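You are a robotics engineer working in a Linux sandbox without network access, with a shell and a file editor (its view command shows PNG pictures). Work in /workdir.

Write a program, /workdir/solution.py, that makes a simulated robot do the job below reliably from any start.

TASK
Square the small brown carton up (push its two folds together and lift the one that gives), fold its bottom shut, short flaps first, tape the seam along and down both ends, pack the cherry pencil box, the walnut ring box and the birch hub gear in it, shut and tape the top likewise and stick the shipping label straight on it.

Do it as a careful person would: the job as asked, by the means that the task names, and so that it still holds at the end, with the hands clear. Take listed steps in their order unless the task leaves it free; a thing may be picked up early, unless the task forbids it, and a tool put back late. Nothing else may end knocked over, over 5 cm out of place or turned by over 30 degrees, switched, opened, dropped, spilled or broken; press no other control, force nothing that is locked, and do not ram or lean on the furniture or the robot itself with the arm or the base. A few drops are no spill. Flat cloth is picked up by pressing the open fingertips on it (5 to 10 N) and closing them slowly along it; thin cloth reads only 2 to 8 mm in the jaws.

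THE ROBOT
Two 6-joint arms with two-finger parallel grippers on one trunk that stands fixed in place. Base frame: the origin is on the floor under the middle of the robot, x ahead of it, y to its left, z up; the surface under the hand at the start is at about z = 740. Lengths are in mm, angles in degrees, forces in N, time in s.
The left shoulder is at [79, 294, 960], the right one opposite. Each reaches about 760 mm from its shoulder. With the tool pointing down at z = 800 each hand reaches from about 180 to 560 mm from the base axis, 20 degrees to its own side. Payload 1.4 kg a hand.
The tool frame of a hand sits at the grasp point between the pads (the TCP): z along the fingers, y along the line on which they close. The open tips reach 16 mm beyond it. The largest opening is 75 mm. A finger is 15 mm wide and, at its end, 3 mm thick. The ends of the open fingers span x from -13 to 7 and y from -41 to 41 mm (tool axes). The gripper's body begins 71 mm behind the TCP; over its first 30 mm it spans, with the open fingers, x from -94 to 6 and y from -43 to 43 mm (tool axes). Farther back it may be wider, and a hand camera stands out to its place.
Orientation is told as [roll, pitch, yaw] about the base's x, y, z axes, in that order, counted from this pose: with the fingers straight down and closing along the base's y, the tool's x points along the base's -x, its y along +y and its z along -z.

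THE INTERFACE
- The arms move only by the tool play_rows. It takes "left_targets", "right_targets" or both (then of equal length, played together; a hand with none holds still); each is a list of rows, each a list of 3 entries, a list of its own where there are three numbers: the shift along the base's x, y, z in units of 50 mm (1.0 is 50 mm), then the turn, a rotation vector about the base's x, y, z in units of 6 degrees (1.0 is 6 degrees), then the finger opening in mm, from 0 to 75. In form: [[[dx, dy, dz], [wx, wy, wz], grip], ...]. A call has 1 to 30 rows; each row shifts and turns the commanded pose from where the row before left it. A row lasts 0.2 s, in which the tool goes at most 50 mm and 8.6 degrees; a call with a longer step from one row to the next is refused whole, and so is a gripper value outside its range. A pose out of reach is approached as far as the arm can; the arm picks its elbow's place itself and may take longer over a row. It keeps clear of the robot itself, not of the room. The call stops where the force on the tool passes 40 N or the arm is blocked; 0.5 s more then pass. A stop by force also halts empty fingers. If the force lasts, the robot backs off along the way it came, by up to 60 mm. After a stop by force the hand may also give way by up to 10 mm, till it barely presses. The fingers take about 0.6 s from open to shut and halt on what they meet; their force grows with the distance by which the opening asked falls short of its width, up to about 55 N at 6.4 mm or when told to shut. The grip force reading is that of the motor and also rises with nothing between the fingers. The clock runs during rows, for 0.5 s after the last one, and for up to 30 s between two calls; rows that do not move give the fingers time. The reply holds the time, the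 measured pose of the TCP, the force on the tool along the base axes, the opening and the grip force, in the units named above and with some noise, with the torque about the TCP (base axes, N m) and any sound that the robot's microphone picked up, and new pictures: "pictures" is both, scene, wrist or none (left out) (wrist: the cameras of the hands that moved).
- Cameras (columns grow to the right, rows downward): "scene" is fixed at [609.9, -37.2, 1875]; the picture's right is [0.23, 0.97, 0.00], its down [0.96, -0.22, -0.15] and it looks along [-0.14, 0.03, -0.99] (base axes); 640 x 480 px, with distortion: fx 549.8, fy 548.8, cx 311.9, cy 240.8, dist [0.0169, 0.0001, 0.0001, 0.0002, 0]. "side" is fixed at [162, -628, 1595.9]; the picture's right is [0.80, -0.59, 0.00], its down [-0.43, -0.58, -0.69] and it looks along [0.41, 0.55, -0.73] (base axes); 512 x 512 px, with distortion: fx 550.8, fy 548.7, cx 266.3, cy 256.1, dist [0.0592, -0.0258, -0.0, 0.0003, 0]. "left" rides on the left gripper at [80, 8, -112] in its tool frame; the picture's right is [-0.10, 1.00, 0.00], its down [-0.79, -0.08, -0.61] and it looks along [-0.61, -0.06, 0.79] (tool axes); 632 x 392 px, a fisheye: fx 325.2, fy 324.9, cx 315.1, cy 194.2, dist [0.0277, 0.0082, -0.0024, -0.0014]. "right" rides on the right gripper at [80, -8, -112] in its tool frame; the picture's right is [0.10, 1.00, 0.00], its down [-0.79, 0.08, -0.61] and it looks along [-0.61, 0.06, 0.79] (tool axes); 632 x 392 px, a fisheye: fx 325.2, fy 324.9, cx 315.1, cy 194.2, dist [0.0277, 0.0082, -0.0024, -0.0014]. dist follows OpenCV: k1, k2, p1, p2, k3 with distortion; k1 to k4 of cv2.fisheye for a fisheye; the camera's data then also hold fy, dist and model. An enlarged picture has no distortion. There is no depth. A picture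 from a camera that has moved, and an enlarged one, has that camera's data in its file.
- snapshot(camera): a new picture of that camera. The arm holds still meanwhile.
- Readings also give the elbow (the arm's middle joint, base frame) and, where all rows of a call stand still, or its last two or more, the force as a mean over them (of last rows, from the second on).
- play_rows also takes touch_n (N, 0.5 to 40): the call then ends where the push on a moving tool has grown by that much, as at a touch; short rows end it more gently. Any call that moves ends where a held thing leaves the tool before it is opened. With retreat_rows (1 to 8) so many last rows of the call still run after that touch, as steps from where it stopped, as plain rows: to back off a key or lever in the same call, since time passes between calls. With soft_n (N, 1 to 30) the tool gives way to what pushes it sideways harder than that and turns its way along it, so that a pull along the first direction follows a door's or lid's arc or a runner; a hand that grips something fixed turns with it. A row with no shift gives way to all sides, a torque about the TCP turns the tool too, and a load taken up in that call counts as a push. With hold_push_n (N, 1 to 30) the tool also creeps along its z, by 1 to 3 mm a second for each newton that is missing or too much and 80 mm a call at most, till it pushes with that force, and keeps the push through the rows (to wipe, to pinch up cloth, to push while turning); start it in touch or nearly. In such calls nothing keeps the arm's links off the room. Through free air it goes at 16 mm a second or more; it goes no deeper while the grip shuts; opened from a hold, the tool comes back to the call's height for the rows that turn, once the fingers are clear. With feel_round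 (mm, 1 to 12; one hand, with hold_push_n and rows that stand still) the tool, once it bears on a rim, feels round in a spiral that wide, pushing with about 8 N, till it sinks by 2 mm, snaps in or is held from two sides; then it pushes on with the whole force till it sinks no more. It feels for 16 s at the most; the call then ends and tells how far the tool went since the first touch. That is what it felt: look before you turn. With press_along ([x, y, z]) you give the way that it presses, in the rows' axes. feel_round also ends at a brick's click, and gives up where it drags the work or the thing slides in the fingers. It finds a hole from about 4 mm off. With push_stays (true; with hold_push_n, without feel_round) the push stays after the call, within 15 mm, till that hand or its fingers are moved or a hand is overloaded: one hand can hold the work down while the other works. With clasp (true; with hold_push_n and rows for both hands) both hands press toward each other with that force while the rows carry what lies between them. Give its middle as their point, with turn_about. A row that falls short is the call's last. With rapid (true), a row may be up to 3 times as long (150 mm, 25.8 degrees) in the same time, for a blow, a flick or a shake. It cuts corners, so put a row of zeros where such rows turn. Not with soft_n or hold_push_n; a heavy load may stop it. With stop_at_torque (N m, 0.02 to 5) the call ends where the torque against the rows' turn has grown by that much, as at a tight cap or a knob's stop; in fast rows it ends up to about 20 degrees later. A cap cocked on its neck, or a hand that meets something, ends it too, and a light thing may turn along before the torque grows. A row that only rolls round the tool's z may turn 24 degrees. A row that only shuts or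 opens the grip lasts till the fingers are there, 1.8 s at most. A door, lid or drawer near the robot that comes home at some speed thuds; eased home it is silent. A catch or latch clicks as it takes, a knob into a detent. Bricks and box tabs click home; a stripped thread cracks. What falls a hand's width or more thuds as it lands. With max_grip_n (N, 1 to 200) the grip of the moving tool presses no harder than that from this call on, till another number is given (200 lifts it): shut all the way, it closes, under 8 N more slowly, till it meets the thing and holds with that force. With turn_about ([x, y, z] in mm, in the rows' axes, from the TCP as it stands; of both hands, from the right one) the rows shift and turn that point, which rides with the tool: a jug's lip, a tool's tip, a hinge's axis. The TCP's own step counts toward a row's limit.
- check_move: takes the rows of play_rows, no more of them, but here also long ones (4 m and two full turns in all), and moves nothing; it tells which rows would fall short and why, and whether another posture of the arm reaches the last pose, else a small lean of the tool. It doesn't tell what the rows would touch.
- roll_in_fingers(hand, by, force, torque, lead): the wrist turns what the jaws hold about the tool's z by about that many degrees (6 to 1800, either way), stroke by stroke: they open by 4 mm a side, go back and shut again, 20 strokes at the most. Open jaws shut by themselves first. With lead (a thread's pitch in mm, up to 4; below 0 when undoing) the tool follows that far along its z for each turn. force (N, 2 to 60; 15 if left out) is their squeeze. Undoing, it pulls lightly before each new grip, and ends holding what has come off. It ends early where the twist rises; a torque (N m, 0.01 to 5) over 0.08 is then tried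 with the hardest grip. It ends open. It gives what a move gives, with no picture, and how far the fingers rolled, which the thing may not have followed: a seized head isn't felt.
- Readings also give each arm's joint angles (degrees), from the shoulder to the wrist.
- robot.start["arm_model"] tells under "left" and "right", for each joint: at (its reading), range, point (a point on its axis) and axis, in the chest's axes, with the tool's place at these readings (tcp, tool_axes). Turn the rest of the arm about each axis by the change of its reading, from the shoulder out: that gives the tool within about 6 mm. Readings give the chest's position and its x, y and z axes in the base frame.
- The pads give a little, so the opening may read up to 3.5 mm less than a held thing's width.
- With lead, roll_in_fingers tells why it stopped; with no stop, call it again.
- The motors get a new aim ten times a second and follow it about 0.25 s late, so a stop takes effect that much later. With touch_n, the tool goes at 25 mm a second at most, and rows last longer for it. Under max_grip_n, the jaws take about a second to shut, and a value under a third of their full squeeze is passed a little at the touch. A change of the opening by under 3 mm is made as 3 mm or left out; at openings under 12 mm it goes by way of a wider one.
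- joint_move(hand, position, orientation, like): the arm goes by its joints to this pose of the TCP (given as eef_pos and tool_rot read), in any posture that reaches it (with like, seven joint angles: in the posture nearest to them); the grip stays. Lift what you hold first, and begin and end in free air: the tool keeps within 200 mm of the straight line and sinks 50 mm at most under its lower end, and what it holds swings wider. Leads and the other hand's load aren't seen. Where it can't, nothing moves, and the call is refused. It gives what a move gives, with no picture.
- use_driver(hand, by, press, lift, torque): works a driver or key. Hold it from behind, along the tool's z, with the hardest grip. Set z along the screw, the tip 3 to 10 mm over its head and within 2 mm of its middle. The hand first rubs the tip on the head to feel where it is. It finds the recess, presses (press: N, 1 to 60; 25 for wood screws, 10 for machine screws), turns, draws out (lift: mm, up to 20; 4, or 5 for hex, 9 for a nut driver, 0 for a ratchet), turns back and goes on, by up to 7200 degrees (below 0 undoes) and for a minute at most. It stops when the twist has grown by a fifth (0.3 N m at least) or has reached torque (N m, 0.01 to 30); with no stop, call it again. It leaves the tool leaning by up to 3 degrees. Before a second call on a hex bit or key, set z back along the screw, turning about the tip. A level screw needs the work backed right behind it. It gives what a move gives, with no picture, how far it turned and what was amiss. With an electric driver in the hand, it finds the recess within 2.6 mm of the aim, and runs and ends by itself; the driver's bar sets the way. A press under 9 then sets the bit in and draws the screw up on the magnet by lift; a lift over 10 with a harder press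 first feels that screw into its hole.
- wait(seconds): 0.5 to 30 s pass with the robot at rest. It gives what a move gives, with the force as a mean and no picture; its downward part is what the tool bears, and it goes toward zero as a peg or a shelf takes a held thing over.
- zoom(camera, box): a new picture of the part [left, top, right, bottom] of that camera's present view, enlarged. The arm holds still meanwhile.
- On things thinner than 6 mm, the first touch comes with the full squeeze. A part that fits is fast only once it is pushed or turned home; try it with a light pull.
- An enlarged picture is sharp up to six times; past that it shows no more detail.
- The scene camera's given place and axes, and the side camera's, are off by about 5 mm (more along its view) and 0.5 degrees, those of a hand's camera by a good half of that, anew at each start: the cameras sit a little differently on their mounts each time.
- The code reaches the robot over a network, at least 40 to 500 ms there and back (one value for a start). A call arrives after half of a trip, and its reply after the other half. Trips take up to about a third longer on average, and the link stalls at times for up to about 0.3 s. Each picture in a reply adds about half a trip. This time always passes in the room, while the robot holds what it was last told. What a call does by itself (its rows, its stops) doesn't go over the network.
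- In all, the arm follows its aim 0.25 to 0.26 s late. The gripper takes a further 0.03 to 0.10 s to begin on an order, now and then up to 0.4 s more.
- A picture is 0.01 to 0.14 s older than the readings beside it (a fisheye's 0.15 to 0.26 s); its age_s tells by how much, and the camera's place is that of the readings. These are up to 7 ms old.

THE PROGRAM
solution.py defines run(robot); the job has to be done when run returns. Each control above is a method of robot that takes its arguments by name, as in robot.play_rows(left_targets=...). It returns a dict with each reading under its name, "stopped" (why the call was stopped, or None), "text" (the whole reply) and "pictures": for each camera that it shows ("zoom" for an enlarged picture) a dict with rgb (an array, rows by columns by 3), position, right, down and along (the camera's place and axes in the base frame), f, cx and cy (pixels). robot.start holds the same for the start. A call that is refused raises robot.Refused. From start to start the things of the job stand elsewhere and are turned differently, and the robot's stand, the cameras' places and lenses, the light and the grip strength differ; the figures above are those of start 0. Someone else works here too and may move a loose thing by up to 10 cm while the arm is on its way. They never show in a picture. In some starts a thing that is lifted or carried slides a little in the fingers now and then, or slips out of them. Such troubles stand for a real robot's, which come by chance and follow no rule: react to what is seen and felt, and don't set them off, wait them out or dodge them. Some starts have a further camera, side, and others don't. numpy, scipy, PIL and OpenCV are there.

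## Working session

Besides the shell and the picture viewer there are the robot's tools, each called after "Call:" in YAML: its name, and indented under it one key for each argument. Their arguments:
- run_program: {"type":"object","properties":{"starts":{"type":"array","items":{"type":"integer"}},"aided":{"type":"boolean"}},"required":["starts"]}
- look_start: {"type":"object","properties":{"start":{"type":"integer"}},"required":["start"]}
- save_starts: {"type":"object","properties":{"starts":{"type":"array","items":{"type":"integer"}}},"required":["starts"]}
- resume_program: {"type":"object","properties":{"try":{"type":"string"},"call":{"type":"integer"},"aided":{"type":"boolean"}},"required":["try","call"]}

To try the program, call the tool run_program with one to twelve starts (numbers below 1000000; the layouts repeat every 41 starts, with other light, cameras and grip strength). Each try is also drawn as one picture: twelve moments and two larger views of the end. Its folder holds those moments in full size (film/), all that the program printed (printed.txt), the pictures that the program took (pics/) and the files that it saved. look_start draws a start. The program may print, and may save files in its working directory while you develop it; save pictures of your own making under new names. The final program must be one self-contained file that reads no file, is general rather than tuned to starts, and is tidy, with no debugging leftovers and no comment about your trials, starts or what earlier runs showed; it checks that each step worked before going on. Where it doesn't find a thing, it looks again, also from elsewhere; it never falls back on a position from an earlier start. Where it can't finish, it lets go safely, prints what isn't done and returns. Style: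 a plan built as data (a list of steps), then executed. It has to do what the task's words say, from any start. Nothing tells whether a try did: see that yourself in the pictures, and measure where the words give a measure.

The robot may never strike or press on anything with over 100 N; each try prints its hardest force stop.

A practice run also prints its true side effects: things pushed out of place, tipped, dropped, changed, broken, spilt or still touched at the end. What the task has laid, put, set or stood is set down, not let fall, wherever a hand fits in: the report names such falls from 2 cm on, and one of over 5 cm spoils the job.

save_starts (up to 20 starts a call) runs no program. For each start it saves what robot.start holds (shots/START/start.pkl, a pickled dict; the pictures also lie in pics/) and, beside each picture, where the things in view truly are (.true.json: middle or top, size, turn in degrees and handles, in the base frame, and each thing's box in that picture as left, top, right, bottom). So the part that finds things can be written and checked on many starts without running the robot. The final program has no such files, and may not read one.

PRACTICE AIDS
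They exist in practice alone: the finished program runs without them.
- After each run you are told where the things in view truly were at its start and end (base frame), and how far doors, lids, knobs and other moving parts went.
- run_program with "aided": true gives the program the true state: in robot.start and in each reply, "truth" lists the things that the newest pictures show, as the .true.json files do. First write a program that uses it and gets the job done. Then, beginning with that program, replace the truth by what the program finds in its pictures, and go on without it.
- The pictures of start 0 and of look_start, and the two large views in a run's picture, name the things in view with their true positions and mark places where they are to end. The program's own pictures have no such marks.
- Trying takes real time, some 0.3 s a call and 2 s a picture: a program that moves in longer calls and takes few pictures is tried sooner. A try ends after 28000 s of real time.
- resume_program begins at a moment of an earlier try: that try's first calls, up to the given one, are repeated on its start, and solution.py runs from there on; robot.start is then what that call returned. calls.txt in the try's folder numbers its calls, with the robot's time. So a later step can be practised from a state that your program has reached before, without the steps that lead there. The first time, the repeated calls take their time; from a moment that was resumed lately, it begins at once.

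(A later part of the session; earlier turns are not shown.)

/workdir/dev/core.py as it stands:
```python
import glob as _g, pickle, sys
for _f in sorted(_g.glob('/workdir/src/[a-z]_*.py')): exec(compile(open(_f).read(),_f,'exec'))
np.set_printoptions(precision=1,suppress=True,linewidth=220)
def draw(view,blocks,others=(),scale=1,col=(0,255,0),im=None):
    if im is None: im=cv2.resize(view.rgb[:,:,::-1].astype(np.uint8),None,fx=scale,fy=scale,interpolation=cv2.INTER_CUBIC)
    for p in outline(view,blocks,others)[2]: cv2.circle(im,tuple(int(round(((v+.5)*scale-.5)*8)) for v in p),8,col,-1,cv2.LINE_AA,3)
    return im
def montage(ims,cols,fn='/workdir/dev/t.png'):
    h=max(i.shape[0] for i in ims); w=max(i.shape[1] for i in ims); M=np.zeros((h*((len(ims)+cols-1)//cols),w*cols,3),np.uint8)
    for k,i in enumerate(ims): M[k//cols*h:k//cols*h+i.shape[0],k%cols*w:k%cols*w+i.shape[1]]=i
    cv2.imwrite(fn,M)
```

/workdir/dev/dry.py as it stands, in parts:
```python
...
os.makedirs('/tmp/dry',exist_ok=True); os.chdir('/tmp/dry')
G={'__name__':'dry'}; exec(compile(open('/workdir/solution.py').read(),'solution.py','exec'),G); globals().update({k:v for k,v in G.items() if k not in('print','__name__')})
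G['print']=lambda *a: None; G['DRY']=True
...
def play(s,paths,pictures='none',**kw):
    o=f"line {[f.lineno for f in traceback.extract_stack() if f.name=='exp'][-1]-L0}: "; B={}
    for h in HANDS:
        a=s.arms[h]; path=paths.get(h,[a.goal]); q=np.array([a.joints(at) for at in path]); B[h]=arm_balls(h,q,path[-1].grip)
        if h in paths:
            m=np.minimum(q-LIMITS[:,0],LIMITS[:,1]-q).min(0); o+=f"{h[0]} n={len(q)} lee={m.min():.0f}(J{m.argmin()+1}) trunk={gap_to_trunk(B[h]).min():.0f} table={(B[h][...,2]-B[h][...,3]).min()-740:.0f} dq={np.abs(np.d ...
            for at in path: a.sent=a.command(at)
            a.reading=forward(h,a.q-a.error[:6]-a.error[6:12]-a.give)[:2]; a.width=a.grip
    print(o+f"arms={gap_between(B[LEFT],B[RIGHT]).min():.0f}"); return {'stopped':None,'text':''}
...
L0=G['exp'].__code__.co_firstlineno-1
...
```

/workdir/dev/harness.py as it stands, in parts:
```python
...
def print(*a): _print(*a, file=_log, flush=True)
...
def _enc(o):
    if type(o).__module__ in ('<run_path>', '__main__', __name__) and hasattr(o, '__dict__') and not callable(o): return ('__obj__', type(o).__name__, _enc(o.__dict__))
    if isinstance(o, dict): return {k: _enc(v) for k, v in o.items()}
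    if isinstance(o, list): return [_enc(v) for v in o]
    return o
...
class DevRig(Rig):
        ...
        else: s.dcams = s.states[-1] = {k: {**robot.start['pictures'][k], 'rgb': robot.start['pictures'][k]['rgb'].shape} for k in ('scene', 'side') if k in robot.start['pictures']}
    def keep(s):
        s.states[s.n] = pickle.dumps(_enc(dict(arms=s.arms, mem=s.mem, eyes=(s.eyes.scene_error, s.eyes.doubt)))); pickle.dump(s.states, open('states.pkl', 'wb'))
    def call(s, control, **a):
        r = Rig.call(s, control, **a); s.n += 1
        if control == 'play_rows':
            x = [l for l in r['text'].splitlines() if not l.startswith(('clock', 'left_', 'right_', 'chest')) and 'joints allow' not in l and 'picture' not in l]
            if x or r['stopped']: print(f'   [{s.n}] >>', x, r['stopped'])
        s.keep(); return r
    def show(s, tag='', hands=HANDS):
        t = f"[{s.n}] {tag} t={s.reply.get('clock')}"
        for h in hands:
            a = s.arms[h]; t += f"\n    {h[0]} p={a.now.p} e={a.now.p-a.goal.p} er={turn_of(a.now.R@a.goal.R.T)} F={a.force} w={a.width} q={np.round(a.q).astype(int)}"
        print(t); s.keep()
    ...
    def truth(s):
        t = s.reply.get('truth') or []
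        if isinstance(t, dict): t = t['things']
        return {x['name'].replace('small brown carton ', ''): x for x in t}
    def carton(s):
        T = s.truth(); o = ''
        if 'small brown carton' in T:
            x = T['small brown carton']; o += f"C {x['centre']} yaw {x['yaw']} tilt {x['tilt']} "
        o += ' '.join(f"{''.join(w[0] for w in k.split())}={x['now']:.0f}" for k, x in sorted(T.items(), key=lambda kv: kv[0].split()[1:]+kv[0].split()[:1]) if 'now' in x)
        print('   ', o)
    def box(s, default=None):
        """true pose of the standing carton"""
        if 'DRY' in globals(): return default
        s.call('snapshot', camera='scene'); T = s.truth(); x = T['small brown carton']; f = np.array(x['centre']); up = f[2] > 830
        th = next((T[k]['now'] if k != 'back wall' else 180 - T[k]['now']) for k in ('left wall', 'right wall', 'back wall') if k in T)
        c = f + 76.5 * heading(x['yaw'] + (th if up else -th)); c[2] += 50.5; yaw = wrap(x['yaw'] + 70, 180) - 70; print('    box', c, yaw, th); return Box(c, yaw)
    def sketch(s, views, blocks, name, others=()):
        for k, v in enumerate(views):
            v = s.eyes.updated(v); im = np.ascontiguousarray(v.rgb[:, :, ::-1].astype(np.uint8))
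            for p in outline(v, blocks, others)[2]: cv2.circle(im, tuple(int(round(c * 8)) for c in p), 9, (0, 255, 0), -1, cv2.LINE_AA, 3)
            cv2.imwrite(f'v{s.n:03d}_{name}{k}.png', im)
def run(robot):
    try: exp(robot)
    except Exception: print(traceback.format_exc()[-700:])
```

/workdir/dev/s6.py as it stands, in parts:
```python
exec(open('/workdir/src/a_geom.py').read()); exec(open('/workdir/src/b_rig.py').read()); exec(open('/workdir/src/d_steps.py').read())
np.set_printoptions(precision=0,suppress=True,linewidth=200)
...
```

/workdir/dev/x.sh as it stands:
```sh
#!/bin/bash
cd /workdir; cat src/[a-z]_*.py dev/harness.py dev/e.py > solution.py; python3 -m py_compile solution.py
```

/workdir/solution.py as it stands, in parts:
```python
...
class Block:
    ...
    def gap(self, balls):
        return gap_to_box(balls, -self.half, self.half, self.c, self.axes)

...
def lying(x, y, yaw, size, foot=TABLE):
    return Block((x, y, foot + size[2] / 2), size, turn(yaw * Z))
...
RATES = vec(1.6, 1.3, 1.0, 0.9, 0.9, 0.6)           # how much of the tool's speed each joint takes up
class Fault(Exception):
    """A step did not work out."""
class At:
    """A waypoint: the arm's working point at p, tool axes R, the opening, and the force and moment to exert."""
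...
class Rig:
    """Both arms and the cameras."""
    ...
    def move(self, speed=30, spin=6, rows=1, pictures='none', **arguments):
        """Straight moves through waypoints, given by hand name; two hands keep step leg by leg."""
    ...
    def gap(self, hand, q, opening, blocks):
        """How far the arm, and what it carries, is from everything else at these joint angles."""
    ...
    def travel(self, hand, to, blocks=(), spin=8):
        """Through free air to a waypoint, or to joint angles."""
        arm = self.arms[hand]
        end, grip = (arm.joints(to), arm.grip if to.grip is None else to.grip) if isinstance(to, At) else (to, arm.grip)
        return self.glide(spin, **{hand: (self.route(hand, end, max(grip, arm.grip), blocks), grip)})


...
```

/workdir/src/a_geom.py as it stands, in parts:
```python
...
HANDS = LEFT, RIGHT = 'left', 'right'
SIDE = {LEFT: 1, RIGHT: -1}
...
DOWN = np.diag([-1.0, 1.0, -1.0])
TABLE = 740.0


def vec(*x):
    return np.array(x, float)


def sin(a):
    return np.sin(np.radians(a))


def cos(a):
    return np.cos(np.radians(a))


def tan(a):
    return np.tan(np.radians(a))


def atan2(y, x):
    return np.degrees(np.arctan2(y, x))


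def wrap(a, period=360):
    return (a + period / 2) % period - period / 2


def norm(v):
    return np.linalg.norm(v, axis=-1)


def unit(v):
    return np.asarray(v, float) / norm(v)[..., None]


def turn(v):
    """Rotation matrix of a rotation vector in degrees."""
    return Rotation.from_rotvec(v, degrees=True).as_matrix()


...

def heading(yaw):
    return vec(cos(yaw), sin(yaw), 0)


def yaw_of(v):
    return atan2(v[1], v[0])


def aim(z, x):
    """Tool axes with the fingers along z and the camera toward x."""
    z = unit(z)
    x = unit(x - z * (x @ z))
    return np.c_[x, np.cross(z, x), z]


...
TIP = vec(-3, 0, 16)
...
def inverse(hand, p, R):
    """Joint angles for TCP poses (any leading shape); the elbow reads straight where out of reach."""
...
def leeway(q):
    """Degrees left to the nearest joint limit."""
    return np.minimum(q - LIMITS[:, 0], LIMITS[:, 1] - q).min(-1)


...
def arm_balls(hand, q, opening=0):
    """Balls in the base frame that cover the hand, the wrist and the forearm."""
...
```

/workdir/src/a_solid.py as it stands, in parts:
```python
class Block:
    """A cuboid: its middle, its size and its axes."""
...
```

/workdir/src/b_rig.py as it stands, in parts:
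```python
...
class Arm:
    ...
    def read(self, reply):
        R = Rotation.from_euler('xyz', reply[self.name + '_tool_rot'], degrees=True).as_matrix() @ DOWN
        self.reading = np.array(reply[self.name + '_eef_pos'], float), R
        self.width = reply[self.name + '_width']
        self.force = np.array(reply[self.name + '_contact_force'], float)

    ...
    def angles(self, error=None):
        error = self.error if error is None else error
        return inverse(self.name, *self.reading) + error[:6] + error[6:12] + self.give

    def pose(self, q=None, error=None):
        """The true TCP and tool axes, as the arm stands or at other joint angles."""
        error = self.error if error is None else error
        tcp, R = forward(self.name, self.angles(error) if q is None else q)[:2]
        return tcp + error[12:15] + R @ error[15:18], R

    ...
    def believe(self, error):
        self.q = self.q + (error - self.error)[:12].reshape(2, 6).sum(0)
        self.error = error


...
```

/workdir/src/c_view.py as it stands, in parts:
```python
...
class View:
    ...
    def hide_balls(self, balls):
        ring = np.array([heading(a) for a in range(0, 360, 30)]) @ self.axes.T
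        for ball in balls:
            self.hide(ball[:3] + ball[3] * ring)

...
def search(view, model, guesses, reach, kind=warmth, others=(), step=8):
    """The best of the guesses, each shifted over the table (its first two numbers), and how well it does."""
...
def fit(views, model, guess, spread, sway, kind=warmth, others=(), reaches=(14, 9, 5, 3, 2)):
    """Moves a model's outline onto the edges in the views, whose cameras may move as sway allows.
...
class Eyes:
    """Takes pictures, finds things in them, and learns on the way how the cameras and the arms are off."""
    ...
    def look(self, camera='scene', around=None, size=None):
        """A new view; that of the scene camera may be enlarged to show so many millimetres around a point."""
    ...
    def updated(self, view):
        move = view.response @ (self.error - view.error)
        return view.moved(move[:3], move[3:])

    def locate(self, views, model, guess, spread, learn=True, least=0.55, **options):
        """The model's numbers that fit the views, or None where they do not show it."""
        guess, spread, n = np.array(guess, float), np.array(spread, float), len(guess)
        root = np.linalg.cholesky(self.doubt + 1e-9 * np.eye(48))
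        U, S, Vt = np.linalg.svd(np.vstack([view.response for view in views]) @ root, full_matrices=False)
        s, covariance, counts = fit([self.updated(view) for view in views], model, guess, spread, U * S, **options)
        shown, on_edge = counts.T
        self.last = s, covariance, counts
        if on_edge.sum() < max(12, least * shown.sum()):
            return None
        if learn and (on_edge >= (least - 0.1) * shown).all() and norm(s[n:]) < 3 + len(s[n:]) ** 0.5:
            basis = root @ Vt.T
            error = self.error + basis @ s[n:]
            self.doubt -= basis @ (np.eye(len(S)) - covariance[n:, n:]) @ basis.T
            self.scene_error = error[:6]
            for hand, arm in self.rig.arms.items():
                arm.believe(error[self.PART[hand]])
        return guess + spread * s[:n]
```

View /workdir/start0/pics/000_side.png

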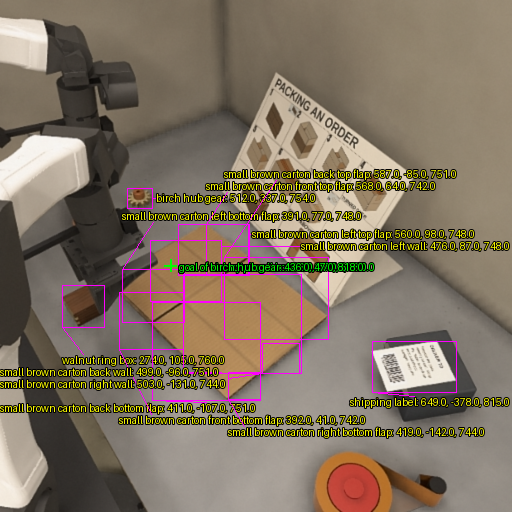

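```bash
cd /workdir; mv src/d_steps.py dev/old_steps.py
cat > src/d_box.py <<'EOF'

# ----------------------------------------------------------------------------- the carton

LENGTH, WIDTH, HEIGHT, FLAP, BOARD = 220.0, 150.0, 101.0, 76.0, 3.0
STEP = 4.0                                              # the short flaps hinge so far below the long ones
LYING, ON_FLAPS, UPRIGHT = 'lying', 'on its flaps', 'upright'
NEAR, FAR = 'near', 'far'
NUMBERS = 'x', 'y', 'yaw', 'shear', LEFT, RIGHT, NEAR, FAR


class Box:
    """The carton: its place, its heading from the left end to the right, the angle at its near left
    corner, and how far each flap on the rim is folded. Lying, its rim faces the robot."""

    def __init__(self, numbers, stance):
        self.numbers, self.stance = np.array(numbers, float), stance
        x, y, self.yaw, self.shear = self.numbers[:4]
        self.u, self.w, self.up = heading(self.yaw), heading(self.yaw + 90), Z
        if stance == LYING:
            self.w, self.up = Z, -self.w
            self.middle = vec(x, y, TABLE + BOARD + WIDTH / 2 * sin(self.shear))
        else:
            self.middle = vec(x, y, TABLE + HEIGHT / 2 + (FLAP if stance == ON_FLAPS else BOARD))
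        self.s = cos(self.shear) * self.u + sin(self.shear) * self.w

    def __getitem__(self, name):
        return self.numbers[NUMBERS.index(name)]

    def but(self, stance=None, **changes):
        return Box([changes.get(name, self[name]) for name in NUMBERS], stance or self.stance)

    def at(self, along=0, across=0, up=0):
        """A point measured from the middle of the rim."""
        return self.middle + along * self.u + across * self.w + (up + HEIGHT / 2) * self.up

    def crease(self, flap):
        """The middle of a flap's crease, the direction of the crease, and the way inward."""
        sign = 1 if flap in (LEFT, NEAR) else -1
        if flap in HANDS:
            inward = sign * np.cross(self.s, self.up)
            return self.at(-sign * LENGTH / 2, 0, -STEP) - BOARD / 2 * inward, self.s, inward
        return self.at() - sign * (WIDTH * self.s + BOARD * self.w) / 2, self.u, sign * self.w

    def plates(self):
        plates, lower = [], 0 if self.stance == UPRIGHT else FLAP
        for flap in NUMBERS[4:]:
            hinge, along, inward = self.crease(flap)
            length, height = (WIDTH, HEIGHT - 2 * STEP) if flap in HANDS else (LENGTH, HEIGHT)
            folded = cos(self[flap]) * self.up + sin(self[flap]) * inward
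            for way, size in ((-self.up, (length + 2, BOARD, height + lower)), (folded, (length - 2, BOARD, FLAP))):
                plates.append(Block(hinge + size[2] / 2 * way, size, np.c_[along, np.cross(way, along), way]))
        return plates

    def bulk(self):
        """One block round it all."""
        axes = np.c_[self.u, self.w, self.up]
        corners = np.array(list(itertools.product((-1, 1), repeat=3)))
        points = np.vstack([plate.points(corners) for plate in self.plates()]) @ axes
        return Block(axes @ (points.max(0) + points.min(0)) / 2, np.ptp(points, axis=0), axes)


def flat_box(x, y, yaw):
    return Box((x, y, yaw, 2, 0, 0, 0, 0), LYING)
EOF
cat > dev/f1.py <<'EOF'
exec(open('/workdir/dev/core.py').read())
import json
ims=[]
for st in range(40):
    S=pickle.load(open(f'/workdir/shots/{st}/start.pkl','rb'))
    class Rb: start=S
    rig=Rig(Rb); v=rig.eyes.scene
    for h,a in rig.arms.items(): v.hide_balls(arm_balls(h,a.angles(),75)+(0,0,0,4))
    T=json.load(open(f'/workdir/shots/{st}/pics/000_scene.true.json')); T=T['things'] if isinstance(T,dict) else T
    x=[t for t in T if t['name']=='small brown carton']
    t0=time.time(); model=lambda g:[Block((g[0],g[1],745),(373,253,8),turn(g[2]*Z))]
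    g,sc=search(v,model,[vec(420,-80,a) for a in range(-135,45,6)],240,step=12); t1=time.time()
    s,cov,cnt=fit([v],lambda g:flat_box(*g).plates(),g,vec(15,15,5),np.zeros((6,0))); g2=g+s*vec(15,15,5)
    if x: x=x[0]; C=np.array(x['centre'])+75*heading(x['yaw']); e=g2-(C[0],C[1],x['yaw'])
    print(st,g,round(sc,2),e,cnt,round(t1-t0,1),round(time.time()-t1,1))
EOF
python3 dev/f1.py
```

```text
0 [480. -20. -81.] 0.72 [-5.3  3.2  0.6] [[134 134]] 0.8 0.0
1 [312.   4. -93.] 0.55 [ 3.9 -1.7 -0.2] [[93 93]] 0.8 0.0
2 [ 312.   64. -111.] 0.45 [ 3.9 -1.7 -0.2] [[104  76]] 0.8 0.0
3 [ 384. -104. -105.] 0.43 [ 3.9 -1.7 -0.2] [[83 58]] 0.8 0.0
4 [ 408. -164.  -69.] 0.57 [  3.8 -11.6   0.7] [[97 89]] 0.7 0.0
5 [ 420. -140.  -81.] 0.51 [  8.1 -20.4  -0.5] [[68 66]] 0.8 0.0
6 [ 528. -128.  -45.] 0.68 [ 5.6 11.   0.6] [[124 114]] 0.9 0.0
7 [444.  40.  27.] 0.51 [7.6 0.7 0.2] [[102  87]] 0.9 0.0
8 [480.  28. -81.] 0.67 [7.6 0.7 0.2] [[128 122]] 0.9 0.0
9 [ 348. -224. -105.] 0.58 [ 2.9 -5.8  0. ] [[113 113]] 0.9 0.0
10 [468.  28. -69.] 0.47 [12.4  9.9  0.2] [[75 64]] 0.9 0.1
11 [ 432. -164. -111.] 0.59 [12.4  9.9  0.2] [[98 94]] 0.9 0.0
12 [ 324. -128.  -75.] 0.44 [6.2 2.9 0.1] [[49 49]] 0.6 0.0
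13 [ 312. -260.  -75.] 0.53 [11.6 -9.4 -0.7] [[100  81]] 0.6 0.0
14 [ 432. -104.  -93.] 0.75 [11.6 -9.4 -0.7] [[134 134]] 0.8 0.0
15 [432. -32. -81.] 0.59 [15.7 -0.5  0.3] [[79 79]] 0.6 0.0
16 [ 432. -128.  -99.] 0.52 [16.1 22.3 -0.7] [[67 58]] 0.9 0.0
17 [ 300. -128.  -69.] 0.48 [ 5.3  4.7 -1.3] [[98 68]] 0.7 0.0
18 [504.  52. -57.] 0.59 [ 4.8 -6.5 -0.3] [[118 115]] 0.7 0.0
19 [ 372. -212. -123.] 0.58 [ 4.8 -6.5 -0.3] [[96 95]] 0.7 0.0
20 [348. -80. -87.] 0.55 [ 3.2 -6.  -0.2] [[97 92]] 0.8 0.0
21 [ 372. -104.  -63.] 0.59 [-1.2 -2.2 -0. ] [[113 106]] 0.9 0.0
22 [444. -32. -87.] 0.61 [-0.9 -9.6 -0.5] [[98 89]] 0.9 0.0
23 [ 312. -104. -117.] 0.61 [-0.9 -9.6 -0.5] [[106  97]] 0.9 0.0
24 [ 360.   -8. -105.] 0.58 [-5.4 -1.8 -0.6] [[102  98]] 0.8 0.1
25 [324.  28. -81.] 0.49 [ 3.1  4.3 -0.2] [[99 87]] 1.0 0.0
26 [468. -92.  -9.] 0.53 [-0.1 -7.4  0.2] [[101  92]] 0.9 0.0
27 [420. -56. -81.] 0.45 [ 1.5 -0.5  0.2] [[67 59]] 0.8 0.0
28 [ 324. -224.  -63.] 0.54 [-10.3  -3.1  -0.6] [[74 67]] 0.6 0.0
29 [360. -32. -75.] 0.73 [-0.5 -3.5  0.8] [[143 143]] 0.9 0.1
30 [420. -56. -93.] 0.63 [ 8.4  5.1 -0.4] [[129 121]] 0.9 0.0
31 [372. -32. -75.] 0.43 [13.7  3.1 -0. ] [[44 37]] 0.7 0.0
32 [360. -20. -81.] 0.55 [ 4.9 -9.5 -0.1] [[96 91]] 0.8 0.0
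33 [336. -44. -57.] 0.54 [-8.9 -6.3  0.6] [[101  80]] 0.8 0.0
34 [468. -32. -81.] 0.67 [ 2.  -2.2 -0. ] [[121 113]] 0.7 0.0
35 [ 504. -152. -105.] 0.61 [ 2.  -2.2 -0. ] [[131 111]] 1.0 0.0
36 [ 456. -176.  -81.] 0.45 [ 9.8  0.9 -0. ] [[73 62]] 0.9 0.0
37 [456. -92. -81.] 0.46 [ 4.2 -2.6 -0. ] [[67 57]] 0.8 0.0
38 [ 336. -248.  -81.] 0.44 [ 9.2  3.  -0.3] [[68 68]] 0.8 0.0
39 [ 444. -176.  -99.] 0.53 [ 1.4  8.5 -0.7] [[84 83]] 0.9 0.0
```

```bash
cd /workdir; python3 - <<'EOF'
import re
p='src/a_geom.py'; s=open(p).read()
s=s.replace("""    x = unit(x - z * (x @ z))
    return np.c_[x, np.cross(z, x), z]""","""    x = unit(x - z * (x * z).sum(-1, keepdims=True))
    return np.stack([x, np.cross(z, x), z], -1)""")
s=s.replace("""def heading(yaw):
    return vec(cos(yaw), sin(yaw), 0)""","""def heading(yaw):
    return np.stack([cos(yaw), sin(yaw), 0 * sin(yaw)], -1)""")
s=s.replace("TABLE = 740.0\n","LEVEL, STILL = X + Y, np.zeros(3)\nTABLE = 740.0\n")
open(p,'w').write(s)
p='src/c_view.py'; s=open(p).read()
i=s.index("    def locate(")
s=s[:i]+'''    def locate(self, views, model, guesses, spread, least=0.55, **options):
        """The model's numbers that fit the views best, or None where they do not show it."""
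        spread, n = np.array(spread, float), len(spread)
        root = np.linalg.cholesky(self.doubt + 1e-9 * np.eye(48))
        U, S, Vt = np.linalg.svd(np.vstack([view.response for view in views]) @ root, full_matrices=False)
        views = [self.updated(view) for view in views]
        fits = [(guess, *fit(views, model, guess, spread, U * S, **options)) for guess in np.array(guesses, float)]
        guess, s, covariance, counts = max(fits, key=lambda f: f[3].sum(0) @ (-0.5, 1) - f[1] @ f[1] / 2)
        shown, on_edge = counts.T
        self.last = s, covariance, counts
        if on_edge.sum() < max(12, least * shown.sum()):
            return None
        if (on_edge >= (least - 0.1) * shown - 5).all() and norm(s[n:]) < 3 + len(s[n:]) ** 0.5:
            basis = root @ Vt.T
            self.learn(basis @ s[n:], basis @ (np.eye(len(S)) - covariance[n:, n:]) @ basis.T)
        return guess + spread * s[:n]

    def learn(self, change, gain):
        error = self.error + change
        self.scene_error, self.doubt = error[:6], self.doubt - gain
        for hand, arm in self.rig.arms.items():
            arm.believe(error[self.PART[hand]])

    def touched(self, hand, level, point=TIP, doubt=1.2):
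        """Learns from a touch that this point of the tool is at this height."""
        def height(error):
            tcp, R = self.rig.arms[hand].pose(error=error[self.PART[hand]])
            return (tcp + R @ point)[2]

        miss = level - height(self.error)
        slope = np.array([height(self.error + d) - height(self.error) for d in 0.01 * np.eye(48)]) / 0.01
        along, variance = self.doubt @ slope, slope @ self.doubt @ slope + doubt ** 2
        if abs(miss) < 4 * variance ** 0.5 + 3:
            self.learn(along * miss / variance, np.outer(along, along) / variance)
        return miss

    def vantage(self, hand, target, blocks, sights=(), distance=(290, 430), height=(35, 85)):
        """Joint angles near the present ones from which the hand's camera sees the target from a new side."""
        random, n = np.random.default_rng(len(sights)), 6000
        rise = random.uniform(*height, (n, 1))
        sight = cos(rise) * heading(random.uniform(-180, 180, n)) - sin(rise) * Z
        R = aim(sight, random.normal(size=(n, 3))) @ turn(24 * Y)
        q = inverse(hand, target - random.uniform(*distance, (n, 1)) * sight - R @ vec(80, 8 * SIDE[hand], -112), R)
        cost = np.abs((q - self.rig.arms[hand].q) * RATES).max(1) + np.where(leeway(q) < 8, np.inf, 0)
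        for other in sights:
            cost += 4 * np.maximum(35 - np.degrees(np.arccos(np.clip(sight @ other, -1, 1))), 0)
        best = np.argsort(cost)[:min(300, np.isfinite(cost).sum())]
        free = best[self.rig.gap(hand, q[best], 75, blocks) > 40]
        if not len(free):
            raise Fault(f'the {hand} hand finds no place to look from')
        return q[free[0]], sight[free[0]]
'''
open(p,'w').write(s)
EOF
cat > src/e_job.py <<'EOF'

# ----------------------------------------------------------------------------- the workplace

PARKED = {hand: vec(-10, -25, 110, 55, 90, 0) for hand in HANDS}


def together(*poses):
    """Waypoints by hand, from a row of poses of both hands."""
    return {hand: [pose[hand] for pose in poses] for hand in poses[0]}


def backed(at, by, grip=None):
    """The same pose, drawn back along the fingers."""
    return At(at.p - by * at.R[:, 2], at.R, at.grip if grip is None else grip, STILL)


def raised(at, by, grip=None):
    return At(at.p + by * Z, at.R, at.grip if grip is None else grip, STILL)


class Job:
    """The robot and what it knows of the things on the table."""

    def __init__(self, rig):
        self.rig, self.eyes, self.arms = rig, rig.eyes, rig.arms
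        self.move, self.left, self.right = rig.move, rig.left, rig.right
        self.box, self.spot, self.things = None, None, {}

    def blocks(self, *without):
        things = {**self.things, 'carton': [self.box.bulk()] if self.box else []}
        return [block for name, blocks in things.items() if name not in without for block in blocks]

    def go(self, without=(), **goals):
        for hand, goal in goals.items():
            self.rig.travel(hand, goal, self.blocks(*without))

    def park(self, *hands):
        self.go(**{hand: PARKED[hand] for hand in hands})

    def look_from_elsewhere(self, hand, target, sights, **options):
        q, sight = self.eyes.vantage(hand, target, self.blocks(), sights, **options)
        self.go(**{hand: q})
        sights.append(sight)
        return self.eyes.look(hand)

    def fit_box(self, views, **spread):
        """Fits the carton's outline; the numbers named may be about so far from what is believed."""
        spread = {'x': 12, 'y': 12, 'yaw': 5, **spread}

        def model(numbers):
            return self.box.but(**dict(zip(spread, numbers))).plates()

        guess = np.array([self.box[name] for name in spread])
        turned = [guess + a * (np.arange(len(guess)) == 2) for a in (0, -8, 8, -16, 16, -26, 26)]
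        guesses = [guess] + [search(self.eyes.updated(view), model, turned, 120)[0] for view in views[:2]]
        found = self.eyes.locate(views, model, guesses, list(spread.values()))
        if found is not None:
            self.box = self.box.but(**dict(zip(spread, found)))
        return found is not None

    def find_box(self, *hands, free=(), **spread):
        """Finds the carton anew from above and from these hands; the free ones may move for a better look."""
        views = [self.eyes.look(around=self.box.middle, size=520)] + [self.eyes.look(hand) for hand in hands]
        sights = []
        for hand in (*free, *free, None):
            if self.fit_box(views, **spread):
                return self.box
            if hand:
                views = [views[0], self.look_from_elsewhere(hand, self.box.middle, sights)]
        raise Fault('the carton is not to be seen')

    def study_box(self, hands=HANDS, looks=2, **spread):
        """Looks at the carton from several sides, which also tells where the hands truly are."""
        views, sights = [self.eyes.look(around=self.box.middle, size=520)], []
        for hand in hands:
            for _ in range(looks):
                views.append(self.look_from_elsewhere(hand, self.box.middle, sights))
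            self.park(hand)
        if not self.fit_box(views, **spread):
            self.find_box(free=hands, **spread)
        return self.box
EOF
cat > src/f_form.py <<'EOF'

# ----------------------------------------------------------------------------- forming the carton

def at_fold(box, hand, out, up, lean):
    """The shut fingers beyond one fold of the flat carton, their flat side toward it."""
    inward = SIDE[hand] * box.u
    return At(box.middle * LEVEL - (186 + out) * inward + (TABLE + up) * Z, aim(tan(lean) * inward - Z, box.up), 0, STILL)


def open_flat(job):
    """Pushes the two folds together and lifts the right one, so that the carton opens into a tube."""
    lean = {LEFT: 22, RIGHT: 0}
    job.go(**{hand: at_fold(job.box, hand, 20, 90, lean[hand]) for hand in HANDS})
    box = job.find_box(*HANDS)
    u, out = box.u, {LEFT: 10, RIGHT: 18}
    job.move(**{hand: at_fold(box, hand, out[hand], 14, lean[hand]) for hand in HANDS})
    job.move(6, **{hand: At(at_fold(box, hand, out[hand], -4, 0).p, push=-5 * Z) for hand in HANDS})
    for hand in HANDS:
        print('touch', hand, job.eyes.touched(hand, TABLE + 3 * sin(lean[hand])))
    job.move(8, left=At(job.left.now.p, push=10 * u - 24 * Z), right=at_fold(box, RIGHT, -4, 4, 0))
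    job.move(rows=4, right=At(at_fold(box, RIGHT, -6, 4, 0).p, push=-14 * u))
    job.move(rows=4, right=At(push=-22 * u))
    job.rig.show('pushed')
    corner = box.middle * LEVEL + TABLE * Z + ((job.left.now.p - box.middle) @ u + LENGTH + 3) * u

    def lifting(angle, force=0, out=6):
        return At(corner + (out + WIDTH * cos(angle)) * u + (1 + WIDTH * sin(angle) - np.interp(angle, (10, 60), (0, 18))) * Z,
                  aim(-tan(np.interp(angle, (28, 70, 90), (0, 5, 20))) * u - Z, box.up), 0, -force * u)

    job.move(rows=4, right=lifting(9, 22))
    job.move(right=[lifting(a, np.interp(a, (10, 16, 25, 35, 60, 75), (22, 20, 14, 10, 4, 2)))
                    for a in (11, 13, 16, *range(20, 86, 5))])
    job.rig.show('up')
    job.move(right=[*map(lifting, (70, 55, 40, 25)), lifting(20, out=46), raised(lifting(20, out=46), 110)])
    job.move(rows=3, left=At(push=STILL))
    job.move(left=At(job.left.goal.p - 25 * u + 110 * Z))
    middle = corner - (LENGTH - WIDTH * cos(26)) / 2 * u
    job.box = box.but(x=middle[0], y=middle[1], shear=26)
    if job.find_box(*HANDS, free=HANDS, shear=10)['shear'] < 14:
        raise Fault('the carton stayed flat')


def stand_on_flaps(job):
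    """Pinches the upper bottom flap of the lying tube and swings the tube onto its top flaps."""
    def swinging(angle, way, up=0, grip=None, back=0, pitch=0):
        box, end = job.box, job.box.but(ON_FLAPS, x=job.spot[0] - 10, y=job.spot[1] - 15, yaw=-75)
        u = heading(box.yaw + way * (end.yaw - box.yaw))
        rim = turn(-angle * u) @ np.cross(u, Z)
        hinge = (1 - way) * (box.crease(FAR)[0] - 40 * box.u) + way * (end.crease(FAR)[0] - 40 * end.u)
        hinge[2] = TABLE + (HEIGHT + FLAP) * sin(angle) + (5 + WIDTH * sin(box.shear)) * cos(angle) + up
        inward = -turn(-pitch * u) @ rim
        return At(hinge + 52 * rim - back * inward, aim(inward + tan(30) * u, -u), grip, STILL)

    job.park(RIGHT)
    job.go(left=swinging(0, 0, 50, 55, 25, 38))
    job.find_box(LEFT, shear=3)
    job.move(left=swinging(0, 0, -4, 55, 25, 38))
    job.move(10, left=swinging(0, 0, -2, 55, -8, 38))
    job.move(rows=5, left=swinging(0, 0, 15, 0, -4, 38))
    job.rig.show('pinch')
    if job.left.width < 1.2:
        job.move(left=backed(job.left.goal, 40, 55))
        raise Fault('the fingers missed the bottom flap')
    job.move(20, left=[swinging(38, 0.1, 25), swinging(60, 0.6, 25), swinging(90, 1, 25)])
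    job.move(8, left=swinging(90, 1, -1))
    job.move(rows=3, left=At(grip=30))
    job.move(left=backed(job.left.goal, 80))
    job.box = job.box.but(ON_FLAPS, x=job.spot[0] - 10, y=job.spot[1] - 15, yaw=-75)
    job.study_box([LEFT], 1, shear=5)


def on_diagonal(box, shear, out=0, up=0, force=0):
    """The sides of the shut fingers on the two sharp corners of the standing tube."""
    diagonal, poses = unit(LENGTH * box.u + WIDTH * box.s), {}
    ahead = cos(52) * np.cross(Z, diagonal) - sin(52) * Z
    half = np.hypot(LENGTH + WIDTH * cos(shear), WIDTH * sin(shear)) / 2
    for hand in HANDS:
        inward = SIDE[hand] * diagonal
        poses[hand] = At(box.middle - (half + 5 + out) * inward + 30 * ahead + up * Z,
                         aim(ahead + tan(17) * inward, np.cross(diagonal, -ahead)), 0, force * inward)
    return poses


def square_up(job):
    """Squeezes the long diagonal past square, so far that the tube springs back square."""
    shear = 133
    for attempt in range(4):
        job.go(**on_diagonal(job.box, job.box.shear, 45, 60))
        box = job.find_box(*HANDS, shear=4)
        job.move(**on_diagonal(box, box.shear, 25))
        job.move(8, **together(on_diagonal(box, box.shear, 3),
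                               *(on_diagonal(box, a, force=3) for a in np.linspace(box.shear + 15, shear, 4))))
        job.rig.show('squeezed'); job.rig.seen()
        job.move(10, **together(on_diagonal(box, 100), on_diagonal(box, 80, 25)))
        job.move(**on_diagonal(box, 80, 45, 110))
        job.box = box.but(yaw=yaw_of(LENGTH * box.u + WIDTH * box.s) - atan2(WIDTH, LENGTH), shear=88)
        box = job.find_box(*HANDS, shear=10)
        if box.shear > 86.5:
            return
        shear += 90 - box.shear
    raise Fault('the carton does not stay square')
EOF
python3 - <<'EOF'
p='/workdir/dev/harness.py'; s=open(p).read()
i=s.index("    def box(s"); j=s.index("    def sketch")
s=s[:i]+'''    def seen(s):
        if 'DRY' in globals(): return
        s.call('snapshot', camera='scene'); s.carton()
'''+s[j:]
s=s.replace("def run(robot):","""class DevJob(Job):
    def __init__(s, robot, resume=None):
        rig = DevRig(robot, resume); Job.__init__(s, rig); s.sk = True
        s.__dict__.update(rig.mem.get('job', {})); rig.job = s
    def fit_box(s, views, **spread):
        if 'DRY' in globals(): return True
        b0 = s.box; e0 = {h: a.now.p for h, a in s.arms.items()}; ok = Job.fit_box(s, views, **spread); z, cov, cnt = s.eyes.last
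        T = s.rig.truth(); x = T.get('small brown carton'); t = ''
        if x:
            f = s.box.crease(NEAR)[0] - 50.5 * s.box.up
            if s.box.stance == UPRIGHT: f = s.box.crease(FAR)[0] - 50.5 * Z
            t = f"err {f - x['centre']} {wrap(s.box.yaw - x['yaw'], 180):.1f}"
        print(f"[{s.rig.n}] fit {ok} {s.box.numbers} d={(s.box.numbers - b0.numbers)[:4]} cnt={cnt.tolist()} |s|={norm(z[len(spread) + 3:]):.1f} {t} tips", *[s.arms[h].now.p - e0[h] for h in HANDS]); s.rig.carton()
        if s.sk: s.rig.sketch(views, s.box.plates(), 'fit')
        s.rig.keep(); return ok
    def stub(s, st):
        T = json.load(open(f'/workdir/shots/{st}/pics/000_scene.true.json')); T = {x['name']: x for x in (T['things'] if isinstance(T, dict) else T)}
        for k in ('cherry pencil box', 'walnut ring box', 'birch hub gear'): s.things[k] = [lying(*T[k]['centre'][:2], T[k]['yaw'], T[k]['size'])]
        s.things['placard'] = [Block((850, 0, 880), (300, 500, 280))]; s.things['feeder'] = [lying(616, -333, 0, (130, 130, 76))]; s.things['gun'] = [lying(439, -449, 10, (307, 125, 58))]
        s.things['wall'] = [Block((400, 800, 1000), (1200, 400, 1000))]; s.spot = vec(420, 15)
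if 'DRY' in globals(): Eyes.look = lambda s, *a, **k: None
def run(robot):""")
s=s.replace("    def keep(s):\n","    def keep(s):\n        if hasattr(s, 'job'): s.mem['job'] = {k: v for k, v in s.job.__dict__.items() if k not in ('rig', 'eyes', 'arms', 'move', 'left', 'right')}\n")
s=s.replace("    if isinstance(o, list): return [_enc(v) for v in o]","    if isinstance(o, list): return [_enc(v) for v in o]")
open(p,'w').write(s)
p='/workdir/dev/dry.py'; s=open(p).read()
s=s.replace("G={'__name__':'dry'}","G={'__name__':'dry','DRY':True}")
s=s.replace("""o=f"line {[f.lineno for f in traceback.extract_stack() if f.name=='exp'][-1]-L0}: \"""","""fr=[f for f in traceback.extract_stack() if f.filename=='solution.py']; fr=fr[min(1,len(fr)-1)] if fr[min(1,len(fr)-1)].name not in ('move','go','park','travel','glide') else fr[0]; o=f"{fr.name}:{fr.lineno} \"""")
open(p,'w').write(s)
EOF
cat > dev/e.py <<'EOF'
def exp(robot):
    j = DevJob(robot); j.stub(22); j.park(*HANDS)
    j.box = flat_box(444,-32,-87) if 'DRY' not in globals() else flat_box(445,-23,-90)
    j.study_box()
    open_flat(j); stand_on_flaps(j); square_up(j)
EOF
dev/x.sh; python3 dev/dry.py
```

```text
exp:1071 l n=9 lee=9(J4) trunk=84 table=261 dq=6 | arms=290
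exp:1071 r n=12 lee=11(J4) trunk=84 table=252 dq=5 | arms=301
study_box:873 l n=5 lee=37(J4) trunk=71 table=163 dq=7 | arms=401
study_box:873 l n=5 lee=31(J6) trunk=111 table=171 dq=13 | arms=255
study_box:874 l n=10 lee=24(J4) trunk=84 table=205 dq=10 | arms=281
study_box:873 r n=4 lee=35(J4) trunk=90 table=171 dq=9 | arms=440
study_box:873 r n=5 lee=17(J6) trunk=131 table=165 dq=13 | arms=356
study_box:874 r n=8 lee=30(J6) trunk=84 table=189 dq=13 | arms=391
open_flat:890 l n=11 lee=33(J4) trunk=97 table=89 dq=6 | arms=505
open_flat:890 r n=11 lee=29(J4) trunk=98 table=90 dq=6 | arms=362
open_flat:893 l n=3 lee=40(J4) trunk=157 table=13 dq=5 | r n=3 lee=34(J4) trunk=157 table=14 dq=5 | arms=350
open_flat:894 l n=3 lee=50(J4) trunk=162 table=-5 dq=1 | r n=3 lee=43(J4) trunk=162 table=-4 dq=1 | arms=350
open_flat:897 l n=3 lee=51(J4) trunk=163 table=-2 dq=0 | r n=3 lee=43(J4) trunk=163 table=-1 dq=1 | arms=328
open_flat:898 r n=4 lee=43(J4) trunk=163 table=2 dq=0 | arms=326
open_flat:899 r n=4 lee=43(J4) trunk=163 table=2 dq=0 | arms=326
open_flat:907 r n=4 lee=40(J4) trunk=161 table=7 dq=1 | arms=326
open_flat:908 r n=17 lee=20(J4) trunk=158 table=27 dq=3 | arms=234
open_flat:911 r n=14 lee=16(J4) trunk=153 table=47 dq=6 | arms=250
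open_flat:912 l n=3 lee=51(J4) trunk=163 table=-2 dq=0 | arms=387
open_flat:913 l n=4 lee=31(J4) trunk=154 table=25 dq=5 | arms=385
stand_on_flaps:931 r n=11 lee=17(J4) trunk=84 table=178 dq=6 | arms=404
stand_on_flaps:932 l n=13 lee=36(J3) trunk=69 table=105 dq=7 | arms=258
stand_on_flaps:934 l n=2 lee=33(J3) trunk=34 table=55 dq=7 | arms=289
stand_on_flaps:935 l n=4 lee=34(J3) trunk=36 table=37 dq=1 | arms=307
stand_on_flaps:936 l n=5 lee=36(J3) trunk=39 table=62 dq=1 | arms=305
stand_on_flaps:939 l n=2 lee=29(J3) trunk=46 table=67 dq=5 | arms=307Traceback (most recent call last):
  File "/workdir/dev/dry.py", line 18, in <module>
    G['exp'](Fake())
    ~~~~~~~~^^^^^^^^
  File "solution.py", line 1074, in exp
    open_flat(j); stand_on_flaps(j); square_up(j)
                  ~~~~~~~~~~~~~~^^^
  File "solution.py", line 940, in stand_on_flaps
    raise Fault('the fingers missed the bottom flap')
dry.Fault: the fingers missed the bottom flap
```

```bash
cd /workdir; sed -i 's/a.width=a.grip/a.width=max(a.grip,2.6)/' dev/dry.py; python3 dev/dry.py | tail -22
```

```text
open_flat:907 r n=4 lee=40(J4) trunk=161 table=7 dq=1 | arms=326
open_flat:908 r n=17 lee=20(J4) trunk=158 table=27 dq=3 | arms=234
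open_flat:911 r n=14 lee=16(J4) trunk=153 table=47 dq=6 | arms=250
open_flat:912 l n=3 lee=51(J4) trunk=163 table=-2 dq=0 | arms=387
open_flat:913 l n=4 lee=31(J4) trunk=154 table=25 dq=5 | arms=385
stand_on_flaps:931 r n=11 lee=17(J4) trunk=84 table=178 dq=6 | arms=404
stand_on_flaps:932 l n=13 lee=36(J3) trunk=69 table=105 dq=7 | arms=258
stand_on_flaps:934 l n=2 lee=33(J3) trunk=34 table=55 dq=7 | arms=289
stand_on_flaps:935 l n=4 lee=34(J3) trunk=36 table=37 dq=1 | arms=307
stand_on_flaps:936 l n=5 lee=36(J3) trunk=39 table=62 dq=1 | arms=305
stand_on_flaps:941 l n=17 lee=18(J4) trunk=67 table=97 dq=11 | arms=226
stand_on_flaps:942 l n=4 lee=20(J4) trunk=154 table=225 dq=3 | arms=270
stand_on_flaps:943 l n=3 lee=26(J4) trunk=154 table=225 dq=0 | arms=275
stand_on_flaps:944 l n=3 lee=10(J4) trunk=152 table=248 dq=6 | arms=281
stand_on_flaps:946 l n=4 lee=8(J4) trunk=138 table=294 dq=8 | arms=266
stand_on_flaps:946 l n=13 lee=10(J4) trunk=84 table=310 dq=5 | arms=294
square_up:965 l n=7 lee=27(J3) trunk=65 table=159 dq=5 | arms=491
square_up:965 r n=9 lee=36(J4) trunk=103 table=159 dq=6 | arms=433
square_up:967 l n=3 lee=20(J3) trunk=22 table=99 dq=7 | r n=3 lee=59(J5) trunk=147 table=99 dq=5 | arms=393
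square_up:968 l n=18 lee=21(J3) trunk=24 table=99 dq=2 | r n=18 lee=60(J5) trunk=145 table=99 dq=1 | arms=143
square_up:971 l n=10 lee=26(J3) trunk=32 table=99 dq=2 | r n=10 lee=62(J5) trunk=145 table=99 dq=1 | arms=159
square_up:972 l n=4 lee=29(J3) trunk=53 table=127 dq=8 | r n=4 lee=50(J4) trunk=143 table=127 dq=6 | arms=329
```

Call:
run_program:
  starts: [22]
  aided: true

```text
start 22: the program ran to its end; ended at 112 s after 59 calls; force stops 0; side effects: none; picture: runs/046_start22/film.png
truly, at the start (base frame, mm): small brown carton middle [445.0, 52.0, 742.0], turned -90.0 degrees; cherry pencil box middle [417.0, 385.0, 757.0], turned -13.0 degrees; small brown carton inside top [400.0, 52.0, 818.0], turned -90.0 degrees; walnut ring box middle [461.0, 268.0, 760.0], turned 17.0 degrees; birch hub gear middle [591.0, 228.0, 754.0], turned -50.0 degrees; shipping label middle [590.0, -333.0, 815.0], turned -90.0 degrees; small brown carton back bottom flap middle [356.0, -98.0, 751.0], turned to 0.0 degrees (shut 90.0, open 0.0); small brown carton right bottom flap middle [360.0, -133.0, 744.0], turned to -0.0 degrees (shut 90.0, open 0.0); small brown carton front bottom flap middle [356.0, 52.0, 742.0], turned to 0.0 degrees (shut 90.0, open 0.0); small brown carton back wall middle [445.0, -98.0, 751.0], turned to 178.0 degrees (shut 90.0, open 0.0); small brown carton left bottom flap middle [360.0, 87.0, 748.0], turned to 0.0 degrees (shut 90.0, open 0.0); small brown carton right wall middle [445.0, -133.0, 744.0], turned to 2.0 degrees (shut 90.0, open 0.0); small brown carton left wall middle [445.0, 87.0, 748.0], turned to 2.0 degrees (shut 90.0, open 0.0); small brown carton back top flap middle [534.0, -98.0,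 751.0], turned to 0.0 degrees (shut 90.0, open 0.0); small brown carton right top flap middle [530.0, -133.0, 744.0], turned to -0.0 degrees (shut 90.0, open 0.0); small brown carton front top flap middle [534.0, 52.0, 742.0], turned to 0.0 degrees (shut 90.0, open 0.0)
truly, at the end (base frame, mm): small brown carton middle [326.0, 2.0, 866.0], turned -96.0 degrees; cherry pencil box middle [417.0, 385.0, 757.0], turned -13.0 degrees; small brown carton inside top [402.0, -6.0, 911.0], turned -96.0 degrees; walnut ring box middle [461.0, 268.0, 760.0], turned 17.0 degrees; birch hub gear middle [591.0, 228.0, 754.0], turned -50.0 degrees; shipping label middle [590.0, -333.0, 815.0], turned -90.0 degrees; small brown carton left bottom flap middle [415.0, 108.0, 951.0], turned to 1.5 degrees (shut 90.0, open 0.0); small brown carton right bottom flap middle [390.0, -113.0, 951.0], turned to 0.8 degrees (shut 90.0, open 0.0); small brown carton left wall middle [415.0, 109.0, 866.0], turned to 92.8 degrees (shut 90.0, open 0.0); small brown carton back bottom flap middle [482.0, -8.0, 955.0], turned to -3.8 degrees (shut 90.0, open 0.0); small brown carton right wall middle [390.0, -114.0, 866.0], turned to 92.8 degrees (shut 90.0, open 0.0); small brown carton front bottom flap middle [327.0, 2.0, 955.0], turned to 1.3 degrees (shut 90.0, open 0.0); small brown carton back wall middle [479.0, -7.0, 866.0], turned to 87.2 degrees (shut 90.0, open 0.0); small brown carton left top flap middle [415.0, 109.0, 782.0], turned to -1.3 degrees (shut 90.0, open 0.0); small brown carton right top flap middle [390.0, -113.0, 782.0], turned to 1.3 degrees (shut 90.0, open 0.0); small brown carton back top flap middle [479.0, -7.0, 778.0], turned to 0.8 degrees (shut 90.0, open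 0.0)
truly, parts that move: small brown carton back bottom flap turns from 90 (shut) to 0 (open) degrees: 0 at the start, -14.8 to 0 on the way, -3.8 at the end; small brown carton right bottom flap turns from 90 (shut) to 0 (open) degrees: -0 at the start, -0 to 0.8 on the way, 0.8 at the end; small brown carton front bottom flap turns from 90 (shut) to 0 (open) degrees: 0 at the start, 0 to 1.3 on the way, 1.3 at the end; small brown carton back wall turns from 90 (shut) to 0 (open) degrees: 178 at the start, 45 to 178 on the way, 87.2 at the end; small brown carton left bottom flap turns from 90 (shut) to 0 (open) degrees: 0 at the start, 0 to 7 on the way, 1.5 at the end; small brown carton right wall turns from 90 (shut) to 0 (open) degrees: 2 at the start, 2 to 135 on the way, 92.8 at the end; small brown carton left wall turns from 90 (shut) to 0 (open) degrees: 2 at the start, 2 to 135 on the way, 92.8 at the end; small brown carton back top flap turns from 90 (shut) to 0 (open) degrees: 0 at the start, -1 to 0.9 on the way, 0.8 at the end
```

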